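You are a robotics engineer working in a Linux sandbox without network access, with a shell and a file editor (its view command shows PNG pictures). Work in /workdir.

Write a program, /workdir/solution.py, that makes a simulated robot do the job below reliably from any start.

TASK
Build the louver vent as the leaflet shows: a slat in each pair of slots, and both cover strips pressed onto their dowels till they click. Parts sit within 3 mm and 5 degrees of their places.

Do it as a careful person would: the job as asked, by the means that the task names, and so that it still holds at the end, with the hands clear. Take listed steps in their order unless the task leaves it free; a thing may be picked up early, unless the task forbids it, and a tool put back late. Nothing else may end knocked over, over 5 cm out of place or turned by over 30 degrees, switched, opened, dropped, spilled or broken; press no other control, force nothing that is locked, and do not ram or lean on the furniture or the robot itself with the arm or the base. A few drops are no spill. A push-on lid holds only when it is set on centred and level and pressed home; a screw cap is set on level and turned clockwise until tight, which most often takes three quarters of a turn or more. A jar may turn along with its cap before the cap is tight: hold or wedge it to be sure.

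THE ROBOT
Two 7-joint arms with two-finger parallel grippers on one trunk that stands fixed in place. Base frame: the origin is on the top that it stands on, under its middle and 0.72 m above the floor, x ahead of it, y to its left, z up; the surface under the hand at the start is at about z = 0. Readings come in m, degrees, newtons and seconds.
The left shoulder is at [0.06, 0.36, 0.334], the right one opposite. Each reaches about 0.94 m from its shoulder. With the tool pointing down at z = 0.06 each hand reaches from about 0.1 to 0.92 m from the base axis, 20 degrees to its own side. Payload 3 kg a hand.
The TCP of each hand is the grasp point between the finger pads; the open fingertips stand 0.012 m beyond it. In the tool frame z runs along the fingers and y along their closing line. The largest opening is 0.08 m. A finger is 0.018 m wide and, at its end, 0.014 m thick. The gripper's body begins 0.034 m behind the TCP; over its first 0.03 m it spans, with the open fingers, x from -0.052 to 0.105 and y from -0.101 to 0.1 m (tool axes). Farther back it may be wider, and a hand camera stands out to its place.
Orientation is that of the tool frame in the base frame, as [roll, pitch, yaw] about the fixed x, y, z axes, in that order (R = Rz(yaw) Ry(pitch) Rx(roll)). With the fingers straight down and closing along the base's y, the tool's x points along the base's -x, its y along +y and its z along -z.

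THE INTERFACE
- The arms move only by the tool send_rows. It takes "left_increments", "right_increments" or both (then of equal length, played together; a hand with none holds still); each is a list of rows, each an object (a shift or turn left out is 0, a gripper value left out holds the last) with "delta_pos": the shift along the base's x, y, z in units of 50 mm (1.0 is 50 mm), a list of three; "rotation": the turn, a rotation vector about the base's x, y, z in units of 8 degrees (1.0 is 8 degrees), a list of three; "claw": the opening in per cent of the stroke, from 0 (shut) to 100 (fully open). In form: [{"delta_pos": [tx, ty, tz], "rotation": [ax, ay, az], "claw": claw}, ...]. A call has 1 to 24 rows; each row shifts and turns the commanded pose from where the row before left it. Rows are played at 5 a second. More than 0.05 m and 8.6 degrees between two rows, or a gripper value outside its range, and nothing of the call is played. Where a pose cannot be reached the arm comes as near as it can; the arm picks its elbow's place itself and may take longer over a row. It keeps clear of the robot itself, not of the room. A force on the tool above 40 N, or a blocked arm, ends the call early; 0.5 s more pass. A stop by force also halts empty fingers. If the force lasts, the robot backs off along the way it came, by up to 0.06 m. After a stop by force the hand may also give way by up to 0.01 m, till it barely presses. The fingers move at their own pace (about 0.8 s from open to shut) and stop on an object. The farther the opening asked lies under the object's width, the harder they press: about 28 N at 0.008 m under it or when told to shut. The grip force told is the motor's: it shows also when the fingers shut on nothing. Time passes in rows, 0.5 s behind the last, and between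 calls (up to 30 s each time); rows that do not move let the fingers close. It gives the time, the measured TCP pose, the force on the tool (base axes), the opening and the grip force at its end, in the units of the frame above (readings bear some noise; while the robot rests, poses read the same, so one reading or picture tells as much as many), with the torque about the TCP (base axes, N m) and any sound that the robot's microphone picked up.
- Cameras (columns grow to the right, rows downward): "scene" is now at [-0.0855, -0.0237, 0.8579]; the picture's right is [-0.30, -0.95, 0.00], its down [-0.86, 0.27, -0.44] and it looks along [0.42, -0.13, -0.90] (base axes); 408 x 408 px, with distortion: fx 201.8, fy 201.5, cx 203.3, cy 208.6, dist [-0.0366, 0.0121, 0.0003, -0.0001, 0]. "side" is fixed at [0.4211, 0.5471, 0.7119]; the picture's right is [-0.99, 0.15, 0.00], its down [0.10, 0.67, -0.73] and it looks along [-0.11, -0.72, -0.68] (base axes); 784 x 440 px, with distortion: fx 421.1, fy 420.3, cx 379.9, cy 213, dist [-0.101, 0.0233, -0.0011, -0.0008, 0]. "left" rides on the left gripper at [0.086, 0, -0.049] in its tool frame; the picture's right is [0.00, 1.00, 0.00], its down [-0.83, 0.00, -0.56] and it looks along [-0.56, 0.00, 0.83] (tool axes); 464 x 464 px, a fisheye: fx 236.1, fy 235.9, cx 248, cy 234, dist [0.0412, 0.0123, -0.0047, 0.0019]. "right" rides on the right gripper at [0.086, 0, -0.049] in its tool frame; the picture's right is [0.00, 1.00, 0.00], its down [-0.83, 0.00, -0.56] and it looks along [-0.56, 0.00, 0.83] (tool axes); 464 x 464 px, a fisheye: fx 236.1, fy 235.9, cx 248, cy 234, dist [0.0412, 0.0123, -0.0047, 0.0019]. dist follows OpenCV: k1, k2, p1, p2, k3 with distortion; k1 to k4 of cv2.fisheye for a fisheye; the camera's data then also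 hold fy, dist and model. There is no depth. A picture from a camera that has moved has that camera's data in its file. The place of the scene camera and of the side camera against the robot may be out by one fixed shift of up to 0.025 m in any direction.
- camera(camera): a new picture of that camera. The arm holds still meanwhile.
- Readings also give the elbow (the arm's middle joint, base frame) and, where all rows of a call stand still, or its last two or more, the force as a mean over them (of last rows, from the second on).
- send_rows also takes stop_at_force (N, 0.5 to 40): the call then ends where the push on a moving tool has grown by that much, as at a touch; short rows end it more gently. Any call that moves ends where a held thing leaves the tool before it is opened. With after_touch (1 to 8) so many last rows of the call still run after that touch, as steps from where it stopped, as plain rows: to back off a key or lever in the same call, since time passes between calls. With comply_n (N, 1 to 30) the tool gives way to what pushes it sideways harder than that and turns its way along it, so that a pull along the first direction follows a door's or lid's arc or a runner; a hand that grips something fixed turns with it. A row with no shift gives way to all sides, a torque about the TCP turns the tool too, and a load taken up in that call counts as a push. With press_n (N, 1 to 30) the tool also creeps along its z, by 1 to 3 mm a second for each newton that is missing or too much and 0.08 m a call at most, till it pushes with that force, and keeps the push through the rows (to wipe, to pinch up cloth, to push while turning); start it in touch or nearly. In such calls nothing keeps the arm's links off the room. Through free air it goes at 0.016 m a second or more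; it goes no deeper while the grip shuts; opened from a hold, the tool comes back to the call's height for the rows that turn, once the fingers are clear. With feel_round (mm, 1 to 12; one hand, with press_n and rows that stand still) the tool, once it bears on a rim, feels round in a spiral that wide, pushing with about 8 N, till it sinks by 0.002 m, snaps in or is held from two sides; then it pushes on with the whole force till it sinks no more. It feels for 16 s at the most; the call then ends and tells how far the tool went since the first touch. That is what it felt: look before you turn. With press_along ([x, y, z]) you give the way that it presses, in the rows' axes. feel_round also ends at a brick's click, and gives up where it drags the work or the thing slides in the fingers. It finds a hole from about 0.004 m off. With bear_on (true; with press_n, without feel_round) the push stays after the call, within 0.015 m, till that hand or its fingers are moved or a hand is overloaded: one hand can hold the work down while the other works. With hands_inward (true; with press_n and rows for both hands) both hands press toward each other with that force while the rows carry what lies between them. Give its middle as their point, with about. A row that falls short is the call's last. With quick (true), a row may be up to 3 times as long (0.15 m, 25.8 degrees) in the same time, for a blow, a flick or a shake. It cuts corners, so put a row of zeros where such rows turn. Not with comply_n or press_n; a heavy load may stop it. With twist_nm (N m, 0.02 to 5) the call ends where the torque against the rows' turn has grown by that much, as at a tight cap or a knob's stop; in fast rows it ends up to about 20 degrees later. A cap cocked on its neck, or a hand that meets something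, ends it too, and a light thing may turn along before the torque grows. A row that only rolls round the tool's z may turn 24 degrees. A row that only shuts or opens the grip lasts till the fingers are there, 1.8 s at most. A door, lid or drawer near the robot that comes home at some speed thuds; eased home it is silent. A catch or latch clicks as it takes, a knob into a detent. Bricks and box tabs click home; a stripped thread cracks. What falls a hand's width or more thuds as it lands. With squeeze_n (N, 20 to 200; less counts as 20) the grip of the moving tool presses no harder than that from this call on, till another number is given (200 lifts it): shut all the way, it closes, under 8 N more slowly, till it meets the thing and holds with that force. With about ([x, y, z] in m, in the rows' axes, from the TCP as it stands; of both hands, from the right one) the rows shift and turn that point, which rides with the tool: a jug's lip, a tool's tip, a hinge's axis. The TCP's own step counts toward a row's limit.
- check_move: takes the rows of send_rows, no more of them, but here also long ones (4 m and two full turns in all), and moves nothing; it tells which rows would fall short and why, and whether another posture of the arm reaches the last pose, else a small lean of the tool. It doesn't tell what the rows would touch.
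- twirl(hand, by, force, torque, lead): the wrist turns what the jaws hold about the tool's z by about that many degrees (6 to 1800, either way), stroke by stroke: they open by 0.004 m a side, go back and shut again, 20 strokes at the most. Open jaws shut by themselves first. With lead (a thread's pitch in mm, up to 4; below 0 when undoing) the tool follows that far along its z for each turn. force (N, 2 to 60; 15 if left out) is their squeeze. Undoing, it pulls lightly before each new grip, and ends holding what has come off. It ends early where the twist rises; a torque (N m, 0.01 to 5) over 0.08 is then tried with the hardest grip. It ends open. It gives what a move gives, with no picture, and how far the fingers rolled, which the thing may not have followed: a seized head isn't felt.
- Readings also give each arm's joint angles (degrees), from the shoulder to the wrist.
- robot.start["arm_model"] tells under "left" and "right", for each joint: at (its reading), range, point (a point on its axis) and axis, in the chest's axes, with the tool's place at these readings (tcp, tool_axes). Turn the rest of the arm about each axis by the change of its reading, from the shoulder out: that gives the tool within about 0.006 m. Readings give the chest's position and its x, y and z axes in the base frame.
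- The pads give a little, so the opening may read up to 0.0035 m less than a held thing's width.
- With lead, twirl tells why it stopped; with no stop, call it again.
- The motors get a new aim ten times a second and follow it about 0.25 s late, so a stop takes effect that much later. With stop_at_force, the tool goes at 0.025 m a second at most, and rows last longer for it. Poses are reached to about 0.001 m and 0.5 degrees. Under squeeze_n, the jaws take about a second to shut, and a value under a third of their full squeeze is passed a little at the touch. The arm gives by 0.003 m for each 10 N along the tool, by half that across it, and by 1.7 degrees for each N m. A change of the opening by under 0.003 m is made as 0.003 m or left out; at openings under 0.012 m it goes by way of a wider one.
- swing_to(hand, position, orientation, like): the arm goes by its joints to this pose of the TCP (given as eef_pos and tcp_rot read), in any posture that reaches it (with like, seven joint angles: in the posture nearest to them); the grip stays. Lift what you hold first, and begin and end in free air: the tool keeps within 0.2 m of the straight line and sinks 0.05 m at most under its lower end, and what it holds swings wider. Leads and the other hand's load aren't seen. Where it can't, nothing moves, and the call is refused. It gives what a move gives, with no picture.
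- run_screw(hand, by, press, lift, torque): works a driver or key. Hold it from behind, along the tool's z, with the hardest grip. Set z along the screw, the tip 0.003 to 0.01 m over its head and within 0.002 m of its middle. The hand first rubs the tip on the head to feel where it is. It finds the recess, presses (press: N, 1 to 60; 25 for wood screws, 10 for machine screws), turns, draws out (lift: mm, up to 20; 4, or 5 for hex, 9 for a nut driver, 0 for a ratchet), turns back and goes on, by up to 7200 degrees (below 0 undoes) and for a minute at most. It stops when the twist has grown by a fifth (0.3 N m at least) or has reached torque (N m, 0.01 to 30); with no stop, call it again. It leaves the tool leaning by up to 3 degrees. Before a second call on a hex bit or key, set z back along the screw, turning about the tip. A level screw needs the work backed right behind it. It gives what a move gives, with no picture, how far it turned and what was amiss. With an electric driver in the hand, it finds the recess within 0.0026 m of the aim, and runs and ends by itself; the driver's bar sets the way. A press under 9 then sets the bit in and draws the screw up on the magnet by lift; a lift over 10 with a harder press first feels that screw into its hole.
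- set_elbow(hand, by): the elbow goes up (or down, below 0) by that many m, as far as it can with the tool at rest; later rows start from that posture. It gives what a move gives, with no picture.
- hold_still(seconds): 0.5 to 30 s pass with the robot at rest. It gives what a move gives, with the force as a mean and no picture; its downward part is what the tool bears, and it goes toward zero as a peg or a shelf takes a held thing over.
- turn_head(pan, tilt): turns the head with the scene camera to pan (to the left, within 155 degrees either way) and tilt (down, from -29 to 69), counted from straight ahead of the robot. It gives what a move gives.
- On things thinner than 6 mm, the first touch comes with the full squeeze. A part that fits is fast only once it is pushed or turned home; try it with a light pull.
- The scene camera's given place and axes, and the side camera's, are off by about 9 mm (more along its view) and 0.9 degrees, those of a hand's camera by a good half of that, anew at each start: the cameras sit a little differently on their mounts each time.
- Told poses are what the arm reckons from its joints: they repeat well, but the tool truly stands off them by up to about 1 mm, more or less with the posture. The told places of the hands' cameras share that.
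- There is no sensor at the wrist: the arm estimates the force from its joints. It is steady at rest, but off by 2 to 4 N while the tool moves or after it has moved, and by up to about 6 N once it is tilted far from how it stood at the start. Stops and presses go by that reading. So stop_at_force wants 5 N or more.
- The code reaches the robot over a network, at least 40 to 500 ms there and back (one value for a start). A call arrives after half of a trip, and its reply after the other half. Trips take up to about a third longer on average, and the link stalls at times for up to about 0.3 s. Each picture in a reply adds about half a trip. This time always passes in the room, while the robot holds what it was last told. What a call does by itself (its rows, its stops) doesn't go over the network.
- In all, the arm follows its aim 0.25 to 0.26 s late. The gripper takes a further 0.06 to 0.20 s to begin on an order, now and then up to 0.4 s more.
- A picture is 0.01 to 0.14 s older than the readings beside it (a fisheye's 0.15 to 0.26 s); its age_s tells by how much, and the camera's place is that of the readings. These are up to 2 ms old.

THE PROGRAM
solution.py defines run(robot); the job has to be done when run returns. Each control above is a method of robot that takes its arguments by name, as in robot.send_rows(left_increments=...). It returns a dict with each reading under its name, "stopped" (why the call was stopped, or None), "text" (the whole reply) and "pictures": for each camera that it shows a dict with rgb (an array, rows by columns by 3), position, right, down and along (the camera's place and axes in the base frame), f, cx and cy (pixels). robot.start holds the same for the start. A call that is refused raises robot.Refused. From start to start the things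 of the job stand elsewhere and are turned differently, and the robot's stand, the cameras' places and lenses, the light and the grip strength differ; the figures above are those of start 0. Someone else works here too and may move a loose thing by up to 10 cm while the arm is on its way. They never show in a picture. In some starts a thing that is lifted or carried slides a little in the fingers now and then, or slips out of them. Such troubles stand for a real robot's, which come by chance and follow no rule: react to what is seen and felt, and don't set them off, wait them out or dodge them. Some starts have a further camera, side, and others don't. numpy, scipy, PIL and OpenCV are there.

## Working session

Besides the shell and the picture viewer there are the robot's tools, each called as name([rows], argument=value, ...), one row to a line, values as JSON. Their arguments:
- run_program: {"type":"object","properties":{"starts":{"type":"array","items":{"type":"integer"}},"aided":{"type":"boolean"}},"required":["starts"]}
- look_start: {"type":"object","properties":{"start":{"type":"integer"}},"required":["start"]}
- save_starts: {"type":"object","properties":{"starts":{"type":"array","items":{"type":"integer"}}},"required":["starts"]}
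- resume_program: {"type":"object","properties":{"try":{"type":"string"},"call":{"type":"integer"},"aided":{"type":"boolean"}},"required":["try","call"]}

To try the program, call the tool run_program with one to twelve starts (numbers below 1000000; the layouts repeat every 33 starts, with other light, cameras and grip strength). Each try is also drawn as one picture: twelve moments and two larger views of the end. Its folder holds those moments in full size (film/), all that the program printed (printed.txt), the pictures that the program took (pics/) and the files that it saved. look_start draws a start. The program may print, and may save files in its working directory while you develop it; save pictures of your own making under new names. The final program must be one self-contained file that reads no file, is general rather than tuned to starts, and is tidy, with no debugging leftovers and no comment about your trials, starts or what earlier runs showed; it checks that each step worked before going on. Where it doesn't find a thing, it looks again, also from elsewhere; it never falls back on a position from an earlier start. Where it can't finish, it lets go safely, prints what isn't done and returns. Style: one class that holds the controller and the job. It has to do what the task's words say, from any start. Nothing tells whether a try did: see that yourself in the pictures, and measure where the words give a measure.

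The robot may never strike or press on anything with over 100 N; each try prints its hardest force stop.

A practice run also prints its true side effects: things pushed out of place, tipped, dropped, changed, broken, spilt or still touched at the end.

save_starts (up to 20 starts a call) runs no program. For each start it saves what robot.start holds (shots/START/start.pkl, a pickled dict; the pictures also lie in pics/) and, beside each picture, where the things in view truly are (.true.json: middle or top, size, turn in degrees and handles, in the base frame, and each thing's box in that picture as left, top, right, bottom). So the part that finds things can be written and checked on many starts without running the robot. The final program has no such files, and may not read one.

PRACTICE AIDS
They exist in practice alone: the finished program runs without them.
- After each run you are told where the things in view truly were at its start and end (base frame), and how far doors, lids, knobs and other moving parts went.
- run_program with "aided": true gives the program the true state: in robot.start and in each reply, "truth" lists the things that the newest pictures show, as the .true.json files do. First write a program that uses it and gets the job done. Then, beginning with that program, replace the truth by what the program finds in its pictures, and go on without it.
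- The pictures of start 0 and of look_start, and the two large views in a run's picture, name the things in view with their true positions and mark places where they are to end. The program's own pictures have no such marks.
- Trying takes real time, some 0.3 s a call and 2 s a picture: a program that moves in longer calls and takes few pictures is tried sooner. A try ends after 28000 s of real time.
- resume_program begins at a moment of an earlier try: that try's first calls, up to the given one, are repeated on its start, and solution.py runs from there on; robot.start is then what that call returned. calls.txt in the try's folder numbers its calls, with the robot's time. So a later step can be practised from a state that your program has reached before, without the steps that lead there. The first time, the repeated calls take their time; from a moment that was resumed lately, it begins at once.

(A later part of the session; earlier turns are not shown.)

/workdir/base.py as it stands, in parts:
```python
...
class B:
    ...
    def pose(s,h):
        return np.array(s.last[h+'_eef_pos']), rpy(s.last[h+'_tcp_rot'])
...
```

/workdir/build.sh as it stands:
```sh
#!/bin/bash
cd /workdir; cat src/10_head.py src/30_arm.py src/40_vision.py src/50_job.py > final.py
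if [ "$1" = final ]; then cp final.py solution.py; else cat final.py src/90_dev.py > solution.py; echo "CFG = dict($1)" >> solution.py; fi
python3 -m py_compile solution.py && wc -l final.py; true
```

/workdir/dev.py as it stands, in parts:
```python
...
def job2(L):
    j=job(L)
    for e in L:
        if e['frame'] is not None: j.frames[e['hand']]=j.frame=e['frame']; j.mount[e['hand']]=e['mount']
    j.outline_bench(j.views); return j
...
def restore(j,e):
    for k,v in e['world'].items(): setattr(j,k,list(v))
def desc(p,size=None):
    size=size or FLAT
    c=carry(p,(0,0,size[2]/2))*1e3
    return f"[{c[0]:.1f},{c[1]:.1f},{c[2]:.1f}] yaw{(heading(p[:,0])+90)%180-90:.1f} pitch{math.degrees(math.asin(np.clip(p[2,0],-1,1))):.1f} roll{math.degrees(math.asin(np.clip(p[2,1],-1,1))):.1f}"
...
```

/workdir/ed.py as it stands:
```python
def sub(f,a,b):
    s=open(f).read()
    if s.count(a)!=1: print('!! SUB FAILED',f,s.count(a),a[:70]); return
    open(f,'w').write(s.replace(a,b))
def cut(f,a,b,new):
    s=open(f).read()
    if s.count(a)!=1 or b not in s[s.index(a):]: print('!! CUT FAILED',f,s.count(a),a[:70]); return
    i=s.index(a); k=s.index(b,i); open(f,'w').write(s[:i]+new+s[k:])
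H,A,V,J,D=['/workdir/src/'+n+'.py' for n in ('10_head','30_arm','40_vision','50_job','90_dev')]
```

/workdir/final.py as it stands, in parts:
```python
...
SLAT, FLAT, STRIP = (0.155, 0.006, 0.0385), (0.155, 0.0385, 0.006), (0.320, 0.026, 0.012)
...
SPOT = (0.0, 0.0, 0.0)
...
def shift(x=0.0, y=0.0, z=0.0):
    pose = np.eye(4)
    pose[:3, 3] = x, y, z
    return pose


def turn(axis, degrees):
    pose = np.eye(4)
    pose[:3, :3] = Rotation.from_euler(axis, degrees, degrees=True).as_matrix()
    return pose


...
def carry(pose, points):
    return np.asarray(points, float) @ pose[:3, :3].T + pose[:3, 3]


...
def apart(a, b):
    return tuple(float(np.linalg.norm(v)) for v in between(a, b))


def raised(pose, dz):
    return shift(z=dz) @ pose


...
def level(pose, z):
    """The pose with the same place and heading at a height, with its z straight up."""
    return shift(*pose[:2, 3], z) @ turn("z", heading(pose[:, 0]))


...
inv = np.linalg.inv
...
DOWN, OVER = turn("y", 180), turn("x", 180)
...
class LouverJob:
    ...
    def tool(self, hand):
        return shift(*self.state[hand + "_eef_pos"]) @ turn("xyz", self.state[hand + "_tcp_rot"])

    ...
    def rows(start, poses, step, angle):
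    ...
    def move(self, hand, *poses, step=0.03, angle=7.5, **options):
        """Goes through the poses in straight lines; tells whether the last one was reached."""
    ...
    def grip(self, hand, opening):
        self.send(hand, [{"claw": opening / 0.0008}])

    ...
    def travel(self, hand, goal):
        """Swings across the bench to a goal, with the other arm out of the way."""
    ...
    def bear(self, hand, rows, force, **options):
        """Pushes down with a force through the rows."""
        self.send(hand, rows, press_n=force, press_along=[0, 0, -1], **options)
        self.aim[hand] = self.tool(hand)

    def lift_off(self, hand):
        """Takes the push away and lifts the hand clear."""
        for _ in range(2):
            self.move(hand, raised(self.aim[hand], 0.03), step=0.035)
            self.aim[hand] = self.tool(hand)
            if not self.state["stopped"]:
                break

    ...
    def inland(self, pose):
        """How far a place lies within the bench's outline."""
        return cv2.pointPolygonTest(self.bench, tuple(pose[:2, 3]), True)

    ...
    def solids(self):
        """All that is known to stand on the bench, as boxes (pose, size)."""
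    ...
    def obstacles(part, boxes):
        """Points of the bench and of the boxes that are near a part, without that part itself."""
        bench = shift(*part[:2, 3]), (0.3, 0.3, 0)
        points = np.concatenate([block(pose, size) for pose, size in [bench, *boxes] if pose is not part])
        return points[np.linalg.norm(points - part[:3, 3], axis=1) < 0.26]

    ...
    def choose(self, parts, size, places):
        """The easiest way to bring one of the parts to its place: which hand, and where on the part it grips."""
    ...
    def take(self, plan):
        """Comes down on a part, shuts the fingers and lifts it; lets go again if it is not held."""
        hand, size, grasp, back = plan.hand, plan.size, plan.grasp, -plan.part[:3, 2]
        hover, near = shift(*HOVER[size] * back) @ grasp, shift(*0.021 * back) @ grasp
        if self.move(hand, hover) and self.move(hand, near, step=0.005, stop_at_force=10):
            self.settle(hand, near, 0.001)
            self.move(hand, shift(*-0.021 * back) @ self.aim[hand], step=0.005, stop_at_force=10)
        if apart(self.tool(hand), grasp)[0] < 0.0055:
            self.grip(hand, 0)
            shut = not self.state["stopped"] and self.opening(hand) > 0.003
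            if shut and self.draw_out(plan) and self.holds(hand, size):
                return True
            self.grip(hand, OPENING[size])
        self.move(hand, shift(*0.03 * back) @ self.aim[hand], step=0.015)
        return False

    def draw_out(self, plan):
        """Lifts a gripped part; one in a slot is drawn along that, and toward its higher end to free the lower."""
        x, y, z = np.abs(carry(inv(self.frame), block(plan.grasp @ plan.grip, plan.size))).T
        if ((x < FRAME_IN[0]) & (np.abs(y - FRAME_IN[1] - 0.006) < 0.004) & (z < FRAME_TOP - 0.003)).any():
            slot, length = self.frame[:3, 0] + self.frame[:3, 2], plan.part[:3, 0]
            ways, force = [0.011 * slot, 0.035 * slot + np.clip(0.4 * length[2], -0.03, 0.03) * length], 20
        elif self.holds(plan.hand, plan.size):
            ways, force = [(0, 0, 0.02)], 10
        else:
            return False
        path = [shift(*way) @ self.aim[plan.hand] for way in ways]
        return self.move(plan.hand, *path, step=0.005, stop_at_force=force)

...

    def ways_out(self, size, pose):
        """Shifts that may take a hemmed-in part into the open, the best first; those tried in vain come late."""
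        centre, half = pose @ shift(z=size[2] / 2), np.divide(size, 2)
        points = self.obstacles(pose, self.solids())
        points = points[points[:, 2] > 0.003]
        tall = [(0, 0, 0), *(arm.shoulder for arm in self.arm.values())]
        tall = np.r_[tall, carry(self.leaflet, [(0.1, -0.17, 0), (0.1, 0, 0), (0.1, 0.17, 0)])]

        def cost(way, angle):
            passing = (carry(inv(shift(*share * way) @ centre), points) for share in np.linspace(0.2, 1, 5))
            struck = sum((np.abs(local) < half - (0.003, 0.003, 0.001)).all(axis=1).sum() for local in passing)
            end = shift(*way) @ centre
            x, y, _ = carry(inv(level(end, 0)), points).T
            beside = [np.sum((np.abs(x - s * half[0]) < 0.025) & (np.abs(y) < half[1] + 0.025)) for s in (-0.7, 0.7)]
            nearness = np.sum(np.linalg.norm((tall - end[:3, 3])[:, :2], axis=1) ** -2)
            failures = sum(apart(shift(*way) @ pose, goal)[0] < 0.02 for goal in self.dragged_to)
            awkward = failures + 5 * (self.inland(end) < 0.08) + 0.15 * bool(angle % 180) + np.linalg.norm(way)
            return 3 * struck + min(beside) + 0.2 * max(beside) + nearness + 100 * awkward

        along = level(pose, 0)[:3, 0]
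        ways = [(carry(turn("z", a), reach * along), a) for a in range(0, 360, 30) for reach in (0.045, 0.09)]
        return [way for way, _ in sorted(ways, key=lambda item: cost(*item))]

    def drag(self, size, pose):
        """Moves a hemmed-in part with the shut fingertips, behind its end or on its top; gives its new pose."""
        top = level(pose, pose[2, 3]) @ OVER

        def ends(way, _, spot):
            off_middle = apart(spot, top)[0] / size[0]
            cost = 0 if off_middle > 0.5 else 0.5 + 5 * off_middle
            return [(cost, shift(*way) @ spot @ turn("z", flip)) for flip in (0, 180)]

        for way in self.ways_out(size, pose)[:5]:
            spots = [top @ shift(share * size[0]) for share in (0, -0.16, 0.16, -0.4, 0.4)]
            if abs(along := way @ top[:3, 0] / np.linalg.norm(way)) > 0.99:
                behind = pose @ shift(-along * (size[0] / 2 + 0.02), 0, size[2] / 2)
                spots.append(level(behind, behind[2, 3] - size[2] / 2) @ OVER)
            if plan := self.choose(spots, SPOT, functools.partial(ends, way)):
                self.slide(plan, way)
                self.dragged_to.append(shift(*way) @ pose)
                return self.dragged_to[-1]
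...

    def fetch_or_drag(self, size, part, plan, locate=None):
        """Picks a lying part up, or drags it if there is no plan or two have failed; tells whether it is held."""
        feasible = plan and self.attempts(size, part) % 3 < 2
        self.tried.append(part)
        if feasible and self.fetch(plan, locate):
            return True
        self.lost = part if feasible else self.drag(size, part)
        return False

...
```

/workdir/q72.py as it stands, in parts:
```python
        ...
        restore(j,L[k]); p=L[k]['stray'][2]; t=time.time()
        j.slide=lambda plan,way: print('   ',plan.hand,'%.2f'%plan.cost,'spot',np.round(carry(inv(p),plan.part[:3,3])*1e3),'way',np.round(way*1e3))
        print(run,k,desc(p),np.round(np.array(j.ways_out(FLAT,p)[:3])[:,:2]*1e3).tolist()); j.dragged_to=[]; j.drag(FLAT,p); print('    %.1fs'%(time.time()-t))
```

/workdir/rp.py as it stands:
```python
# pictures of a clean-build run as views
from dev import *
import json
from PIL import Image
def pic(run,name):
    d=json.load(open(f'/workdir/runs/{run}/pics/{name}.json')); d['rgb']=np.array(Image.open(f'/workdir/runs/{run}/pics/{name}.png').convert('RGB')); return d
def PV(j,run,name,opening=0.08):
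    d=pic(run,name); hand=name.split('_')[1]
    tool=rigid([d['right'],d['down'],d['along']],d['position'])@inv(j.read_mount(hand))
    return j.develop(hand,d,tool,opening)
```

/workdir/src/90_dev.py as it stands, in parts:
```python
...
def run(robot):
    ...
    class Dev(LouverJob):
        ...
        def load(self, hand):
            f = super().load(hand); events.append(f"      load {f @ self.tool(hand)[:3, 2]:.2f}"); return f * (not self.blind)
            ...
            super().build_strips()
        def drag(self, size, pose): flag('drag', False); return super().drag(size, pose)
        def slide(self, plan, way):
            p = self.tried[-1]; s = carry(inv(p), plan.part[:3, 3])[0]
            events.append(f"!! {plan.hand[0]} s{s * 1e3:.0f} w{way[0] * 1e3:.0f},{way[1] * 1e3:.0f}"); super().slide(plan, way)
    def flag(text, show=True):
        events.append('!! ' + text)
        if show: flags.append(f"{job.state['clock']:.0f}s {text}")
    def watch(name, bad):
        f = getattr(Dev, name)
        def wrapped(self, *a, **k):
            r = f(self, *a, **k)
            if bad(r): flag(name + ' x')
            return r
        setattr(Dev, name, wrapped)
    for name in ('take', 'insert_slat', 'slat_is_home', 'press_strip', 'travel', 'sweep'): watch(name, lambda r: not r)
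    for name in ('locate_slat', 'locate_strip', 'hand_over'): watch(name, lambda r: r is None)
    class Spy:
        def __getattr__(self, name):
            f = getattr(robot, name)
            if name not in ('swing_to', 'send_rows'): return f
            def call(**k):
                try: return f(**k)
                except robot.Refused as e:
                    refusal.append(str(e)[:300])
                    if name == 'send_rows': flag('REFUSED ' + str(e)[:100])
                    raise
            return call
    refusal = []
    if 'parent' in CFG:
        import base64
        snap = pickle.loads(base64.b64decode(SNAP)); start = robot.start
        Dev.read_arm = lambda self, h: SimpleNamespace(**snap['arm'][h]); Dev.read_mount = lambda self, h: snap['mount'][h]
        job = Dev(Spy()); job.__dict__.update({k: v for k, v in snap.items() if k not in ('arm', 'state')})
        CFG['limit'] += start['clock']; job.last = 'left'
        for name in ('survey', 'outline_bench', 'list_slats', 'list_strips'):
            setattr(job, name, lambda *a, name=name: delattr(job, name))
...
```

View /workdir/v/a.png

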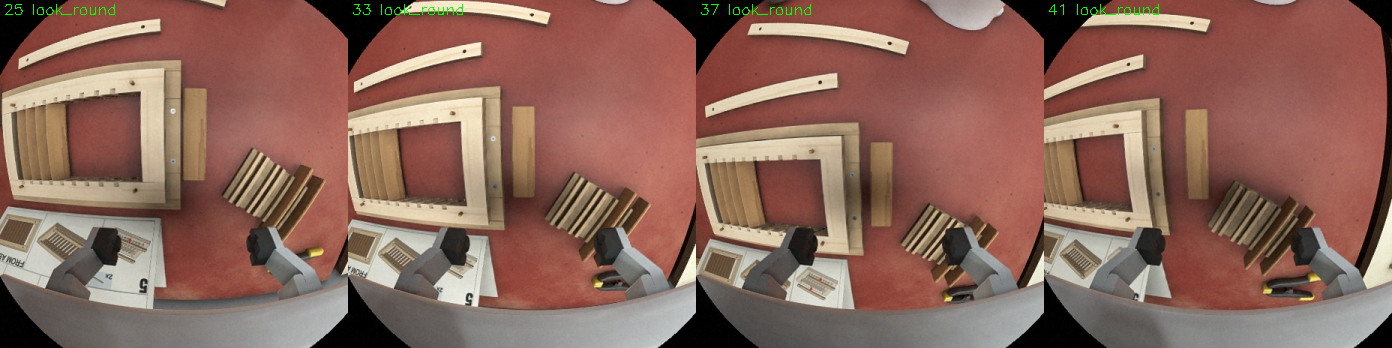

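```bash
cd /workdir && cat > e83.py <<'E'
from ed import *
sub(J,'0.15 * bool(angle % 180)','0.6 * bool(angle % 180)')
sub(J,'for reach in (0.045, 0.09)]','for reach in (0.05, 0.09, 0.13)]')
cut(J,'    def drag(self, size, pose):','    def fetch_or_drag(','''    def drag(self, size, pose):
        """Moves a hemmed-in part with the shut fingertips, behind its end or else on its top; gives its new pose."""
        top = level(pose, pose[2, 3]) @ OVER

        def ends(way, grip, spot):
            off_middle, would_ride_up = apart(spot, top)[0] / size[0], abs(grip[2, 0]) > 0.1
            cost = 1.5 * would_ride_up if off_middle > 0.5 else 1.5 + 5 * off_middle
            return [(cost, shift(*way) @ spot @ turn("z", flip)) for flip in (0, 180)]

        for way in self.ways_out(size, pose)[:8]:
            along = way @ top[:3, 0] / np.linalg.norm(way)
            behind = pose @ shift(-np.sign(along) * (size[0] / 2 + 0.02), 0, size[2] / 2)
            behind = level(behind, behind[2, 3] - size[2] / 2) @ OVER
            spots = [top @ shift(share * size[0]) for share in (0, -0.16, 0.16, -0.4, 0.4)]
            if plan := self.choose(spots + [behind] * (abs(along) > 0.99), SPOT, functools.partial(ends, way)):
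                self.slide(plan, way, on_top=plan.part is not behind)
                self.dragged_to.append(shift(*way) @ pose)
                return self.dragged_to[-1]
        return pose

    def slide(self, plan, way, on_top):
        """Sets the shut fingertips down at a spot and slides them along a way, as far as that goes easily."""
        hand = plan.hand
        self.barred.append((hand, plan.grasp))
        self.grip(hand, 0)
        if self.travel(hand, raised(plan.grasp, 0.02)):
            touched = not self.move(hand, raised(plan.grasp, -0.008 if on_top else -0.004), step=0.003, stop_at_force=6)
            if on_top and touched:
                self.bear(hand, self.rows(plan.grasp, [shift(*way) @ plan.grasp], 0.0055, 1), 6, stop_at_force=18)
            elif not on_top:
                self.move(hand, raised(self.tool(hand), 0.0013))
                self.move(hand, shift(*way) @ self.aim[hand], step=0.005, stop_at_force=12)
            self.lift_off(hand)

''')
sub(J,'''            self.move(hand, shift(*-0.021 * back) @ self.aim[hand], step=0.005, stop_at_force=10)
        if apart(self.tool(hand), grasp)[0] < 0.0055:
''','''            end = shift(*-0.021 * back) @ self.aim[hand]
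            self.move(hand, end, step=0.002 if size == FLAT else 0.005, stop_at_force=10)
        if apart(self.tool(hand), grasp)[0] < 0.0055:
            if size == FLAT:
                self.ease(hand, grasp, back)
''')
sub(J,'''    def draw_out(self, plan):''','''    def ease(self, hand, grasp, back):
        """Takes the weight off fingertips that have come down on the bench, where they would jam as they shut."""
        held_up = 0 if self.state["stopped"] else max((self.tool(hand) - grasp)[:3, 3] @ back, 0)
        self.move(hand, shift(*(held_up + 0.0003) * back) @ self.aim[hand])

    def draw_out(self, plan):''')
sub(D,'def slide(self, plan, way):','def slide(self, plan, way, on_top):')
sub(D,'super().slide(plan, way)','super().slide(plan, way, on_top)')
E
python3 e83.py && ./build.sh "limit=3500,hard=0.45,seed=2,kinds='fffsl'" && python3 lint.py && sed -i 's/lambda plan,way:/lambda plan,way,on_top:/' q72.py && python3 q72.py | tail -31 | cut -c1-130
```

```text
1530 final.py
unknown attrs set() unused methods {'__init__', 'run'}
unused top [] long 0
0.75 [643.4,201.9,6.8] yaw22.5 pitch0.2 roll1.9 merit 0.75
0.75 [643.0,201.6,7.4] yaw22.4 pitch0.5 roll2.4 merit 0.75
plan None ways [[83.0, 34.0, 0.0], [79.0, 103.0, 0.0], [55.0, 71.0, 0.0], [46.0, 19.0, 0.0]]
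0.00 [736.1,-503.1,19.2] yaw-2.1 pitch-3.2 roll11.9 merit 0.00
0.00 [725.6,-495.4,19.3] yaw5.3 pitch4.8 roll4.5 merit 0.00
055_start122 107 [457.9,283.9,3.0] yaw3.4 pitch0.0 roll0.0 [[-130.0, -8.0], [-90.0, -5.0], [-50.0, -3.0]]Traceback (most recent call last):
  File "/workdir/q72.py", line 18, in <module>
    print(run,k,desc(p),np.round(np.array(j.ways_out(FLAT,p)[:3])[:,:2]*1e3).tolist()); j.dragged_to=[]; j.drag(FLAT,p); print('    %.1fs'%(time.time()-t))
                                                                                                         ~~~~~~^^^^^^^^
  File "sol", line 1169, in drag
TypeError: can't multiply sequence by non-int of type 'numpy.bool'
```

```bash
cd /workdir && cat > e84.py <<'E'
from ed import *
sub(J,'''            if plan := self.choose(spots + [behind] * (abs(along) > 0.99), SPOT, functools.partial(ends, way)):
''','''            spots += [behind] if abs(along) > 0.99 else []
            if plan := self.choose(spots, SPOT, functools.partial(ends, way)):
''')
E
python3 e84.py && ./build.sh "limit=3500,hard=0.45,seed=2,kinds='fffsl'" && python3 lint.py && python3 q72.py | tail -30 | grep -v '^    [0-9.]*s$' | cut -c1-150
```

```text
1531 final.py
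unknown attrs set() unused methods {'run', '__init__'}
unused top [] long 0
055_start122 107 [457.9,283.9,3.0] yaw3.4 pitch0.0 roll0.0 [[-130.0, -8.0], [-90.0, -5.0], [-50.0, -3.0]]
    right 2.04 spot [-0.  0.  0.] way [-130.   -8.    0.]
055_start122 111 [460.9,246.5,3.0] yaw2.3 pitch0.0 roll0.0 [[-44.0, 23.0], [-115.0, 60.0], [42.0, 27.0]]
    right 1.60 spot [0. 0. 0.] way [-44.  23.   0.]
055_start122 123 [486.9,259.0,3.0] yaw8.7 pitch0.0 roll0.0 [[-49.0, -8.0], [-47.0, 18.0], [-89.0, -14.0]]
    left 1.60 spot [0. 0. 0.] way [-49.  -8.   0.]
055_start127 52 [258.7,94.6,16.2] yaw50.1 pitch2.9 roll-37.5 [[58.0, 69.0], [83.0, 100.0], [22.0, 128.0]]
    right 0.18 spot [97.  2.  5.] way [58. 69.  0.]
055_start127 103 [259.8,99.8,13.7] yaw45.6 pitch0.3 roll-40.6 [[91.0, 93.0], [-91.0, -93.0], [32.0, 126.0]]
    right 0.18 spot [97.  2.  5.] way [63. 64.  0.]
055_start113 48 [426.0,-319.2,3.0] yaw3.3 pitch0.0 roll0.0 [[-50.0, -3.0], [-90.0, -5.0], [-130.0, -7.0]]
    right 0.18 spot [-97.   0.   6.] way [-50.  -3.   0.]
055_start113 127 [436.0,-295.8,14.5] yaw-0.2 pitch0.3 roll39.2 [[-90.0, 0.0], [78.0, -45.0], [112.0, -65.0]]
    right 0.33 spot [-98.  -2.   5.] way [-90.   0.   0.]
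055_start113 139 [465.5,-323.2,3.0] yaw0.3 pitch0.0 roll0.0 [[-90.0, -0.0], [90.0, 0.0], [50.0, 0.0]]
    right 0.28 spot [-98.   0.   6.] way [-90.  -0.   0.]
055_start115 28 [443.3,-178.3,32.5] yaw17.3 pitch14.6 roll-39.7 [[-15.0, 48.0], [-27.0, 86.0], [-37.0, 34.0]]
    right 1.60 spot [ 0.  0. -0.] way [-15.  48.   0.]
055_start115 97 [443.3,-311.8,3.0] yaw2.6 pitch0.0 roll0.0 [[-130.0, -6.0], [-90.0, -4.0], [-110.0, -70.0]]
    left 2.06 spot [-0.  0.  0.] way [-130.   -6.    0.]
```

```bash
cd /workdir && cat > e85.py <<'E'
from ed import *
cut(J,'    def ways_out(self, size, pose):','    def slide(self','''    def ways_out(self, size, pose):
        """The shifts that best take a hemmed-in part into the open, as (cost, shift); lengthwise ones are surest."""
        centre, half, ways = pose @ shift(z=size[2] / 2), np.divide(size, 2), []
        points = self.obstacles(pose, self.solids())
        points = points[points[:, 2] > 0.003]
        tall = [(0, 0, 0), *(arm.shoulder for arm in self.arm.values())]
        tall = np.r_[tall, carry(self.leaflet, [(0.1, -0.17, 0), (0.1, 0, 0), (0.1, 0.17, 0)])]
        for angle, reach in itertools.product(range(0, 360, 30), (0.05, 0.09, 0.13)):
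            way = carry(turn("z", angle), reach * level(pose, 0)[:3, 0])
            passing = (carry(inv(shift(*share * way) @ centre), points) for share in np.linspace(0.2, 1, 5))
            struck = sum((np.abs(local) < half * (0.96, 0.65, 0.7)).all(axis=1).sum() for local in passing)
            end = shift(*way) @ centre
            x, y, _ = carry(inv(level(end, 0)), points).T
            beside = [np.sum((np.abs(x - s * half[0]) < 0.025) & (np.abs(y) < half[1] + 0.025)) for s in (-0.7, 0.7)]
            nearness = np.sum(np.linalg.norm((tall - end[:3, 3])[:, :2], axis=1) ** -2)
            crowding = (3 * struck + min(beside) + 0.2 * max(beside) + nearness) / 100 + 5 * (self.inland(end) < 0.08)
            failures = sum(apart(shift(*way) @ pose, goal)[0] < 0.02 for goal in self.dragged_to)
            ways.append((crowding + failures + reach + 0.3 * bool(angle % 180), way))
        return sorted(ways, key=lambda item: item[0])[:10]

    def drag(self, size, pose):
        """Moves a hemmed-in part with the shut fingertips, behind its end or else on its top; gives its new pose."""
        top, plans = level(pose, pose[2, 3]) @ OVER, []

        def ends(way, grip, spot):
            off_middle, would_ride_up = apart(spot, top)[0] / size[0], abs(grip[2, 0]) > 0.1
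            cost = would_ride_up if off_middle > 0.5 else 1 + 5 * off_middle
            return [(cost, shift(*way) @ spot @ turn("z", flip)) for flip in (0, 180)]

        for cost, way in self.ways_out(size, pose):
            along = way @ top[:3, 0] / np.linalg.norm(way)
            behind = pose @ shift(-np.sign(along) * (size[0] / 2 + 0.02), 0, size[2] / 2)
            behind = level(behind, behind[2, 3] - size[2] / 2) @ OVER
            spots = [top @ shift(share * size[0]) for share in (0, -0.16, 0.16, -0.4, 0.4)]
            spots += [behind] if abs(along) > 0.99 else []
            if plan := self.choose(spots, SPOT, functools.partial(ends, way)):
                plans.append((cost + plan.cost, plan, way, plan.part is not behind))
        if not plans:
            return pose
        _, plan, way, on_top = min(plans, key=lambda item: item[0])
        self.slide(plan, way, on_top)
        self.dragged_to.append(shift(*way) @ pose)
        return self.dragged_to[-1]

''')
E
python3 e85.py && ./build.sh "limit=3500,hard=0.45,seed=2,kinds='fffsl'" && python3 lint.py && cat > q76.py <<'E'
from dev import *
for run,ks in (('055_start122',(107,111,123)),('055_start127',(52,103)),('055_start113',(48,127,139)),('055_start115',(28,97)),('059_start189',(28,)),('059_start183',(45,)),('059_start113',(31,))):
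    L=load(run); j=job2(L)
    for k in ks:
        restore(j,L[k]); p=L[k]['stray'][2]; t=time.time(); print(run,k,desc(p),end=' ')
        j.slide=lambda plan,way,on_top: print('|',plan.hand[0],'%.1f'%plan.cost,'top' if on_top else 'END',np.round(way[:2]*1e3).astype(int),end=' ')
        j.dragged_to=[]
        for _ in range(3): j.drag(FLAT,p)
        print('%.1fs'%(time.time()-t))
E
python3 q76.py | cut -c1-220
```

```text
1531 final.py
unknown attrs set() unused methods {'__init__', 'run'}
unused top [] long 0
055_start122 107 [457.9,283.9,3.0] yaw3.4 pitch0.0 roll0.0 | r 0.1 END [50  3] | l 1.1 top [-50  -3] | r 1.2 top [-90  -5] 1.8s
055_start122 111 [460.9,246.5,3.0] yaw2.3 pitch0.0 roll0.0 | r 0.1 END [50  2] | r 1.1 top [-44  23] | l 1.1 top [42 27] 1.6s
055_start122 123 [486.9,259.0,3.0] yaw8.7 pitch0.0 roll0.0 | r 0.3 END [49  8] | l 1.1 top [-47  18] | l 1.1 top [-49  -8] 1.7s
055_start127 52 [258.7,94.6,16.2] yaw50.1 pitch2.9 roll-37.5 | r 0.2 END [58 69] | r 0.3 END [ 83 100] | r 0.1 END [32 38] 1.8s
055_start127 103 [259.8,99.8,13.7] yaw45.6 pitch0.3 roll-40.6 | r 0.2 END [63 64] | r 0.3 END [91 93] | r 0.3 END [-91 -93] 1.9s
055_start113 48 [426.0,-319.2,3.0] yaw3.3 pitch0.0 roll0.0 | r 0.2 END [-50  -3] | r 0.3 END [-90  -5] | l 0.4 END [50  3] 2.0s
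055_start113 127 [436.0,-295.8,14.5] yaw-0.2 pitch0.3 roll39.2 | r 0.3 END [-90   0] | l 0.6 END [130  -1] | l 0.5 END [90  0] 2.1s
055_start113 139 [465.5,-323.2,3.0] yaw0.3 pitch0.0 roll0.0 | r 0.1 END [-50   0] | r 0.3 END [-90   0] | l 0.4 END [50  0] 2.0s
055_start115 28 [443.3,-178.3,32.5] yaw17.3 pitch14.6 roll-39.7 | r 1.1 top [-15  48] | r 1.2 top [-27  86] | r 1.1 top [-37  34] 1.7s
055_start115 97 [443.3,-311.8,3.0] yaw2.6 pitch0.0 roll0.0 | l 1.3 top [-90  -4] | r 1.1 top [-42 -27] | l 1.2 top [-76 -48] 1.9s
059_start189 28 [442.6,195.7,3.0] yaw0.2 pitch0.0 roll0.0 | r 0.3 END [-130    0] | r 0.2 END [-90   0] | r 1.1 top [-43  25] 1.6s
059_start183 45 [492.6,-261.0,3.0] yaw-3.6 pitch0.0 roll0.0 | l 0.1 END [50 -3] | l 1.1 top [-45 -22] | l 1.2 top [-81 -40] 1.7s
059_start113 31 [396.5,-307.7,3.0] yaw1.0 pitch0.0 roll0.0 | r 0.3 END [-50  -1] | r 0.6 END [-90  -2] | l 1.1 END [-130   -2] 1.9s
```

```bash
cd /workdir && ls && cat build.sh && wc -l src/* && tail -5 solution.py
```

```text
__pycache__
aid_full.py
base.py
brief.py
build.sh
bur.py
cal.pkl
chk.py
col.py
dev.py
e1.py
e2.py
e3.py
e4.py
e5.py
e6.py
e60.py
e61.py
e62.py
e63.py
e64.py
e65.py
e66.py
e67.py
e68.py
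e69.py
e7.py
e70.py
e71.py
e72.py
e80.py
e81.py
e82.py
e83.py
e84.py
e85.py
ed.py
ent.py
ent2.py
ent3.py
ent4.py
entered.pkl
ev.py
final.py
final_056.py
fit0.py
fm.py
held.pkl
held.py
home.pkl
kin.py
lay.pkl
lint.py
look1.py
mc.pkl
meet.py
mont.py
moved.py
pics
probeD.pkl
q1.py
q10.py
q11.py
q12.py
q13.py
q14.py
q15.py
q16.py
q17.py
q18.py
q19.py
q2.py
q20.py
q21.py
q22.py
q3.py
q30.py
q31.py
q32.py
q33.py
q34.py
q35.py
q36.py
q37.py
q38.py
q39.py
q4.py
q40.py
q41.py
q42.py
q43.py
q44.py
q45.py
q46.py
q47.py
q48.py
q49.py
q5.py
q50.py
q51.py
q52.py
q53.py
q54.py
q55.py
q56.py
q57.py
q6.py
q60.py
q61.py
q62.py
q63.py
q64.py
q65.py
q66.py
q7.py
q70.py
q71.py
q72.py
q73.py
q74.py
q75.py
q76.py
q8.py
q9.py
res.py
rp.py
runs
shots
show.py
slides.py
solution.py
src
src_bak10
src_bak11
src_bak12
src_bak13
src_bak9
src_v1
st.py
start0
strayc.pkl
strays.py
summ.py
surveys.pkl
sv.py
t1.py
t2.py
t3.py
t4.py
t5.py
t_hand.py
t_slat.py
t_strip.py
t_survey.py
v
vis0.py
#!/bin/bash
cd /workdir; cat src/10_head.py src/30_arm.py src/40_vision.py src/50_job.py > final.py
if [ "$1" = final ]; then cp final.py solution.py; else cat final.py src/90_dev.py > solution.py; echo "CFG = dict($1)" >> solution.py; fi
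python3 -m py_compile solution.py && wc -l final.py; true
   136 src/10_head.py
   243 src/30_arm.py
   312 src/40_vision.py
   840 src/50_job.py
   155 src/90_dev.py
    24 src/91_probe.py
   130 src/aid1.py
    25 src/exp1.py
    27 src/exp2.py
  1892 total
    except Exception: traceback.print_exc(file=sys.stdout)
    if log: log[0]['start'] = robot.start; log[0]['trail'] = trail; log[0]['parent'] = CFG.get('parent')
    pickle.dump(log, open('log.pkl', 'wb')); open('events.txt', 'w').write('\n'.join(events) + '\n')
    print('empty', job.empty, 'covers', len(job.covers), 'forced', job.drops, '; '.join(flags[:8]))
CFG = dict(limit=3500,hard=0.45,seed=2,kinds='fffsl')
```

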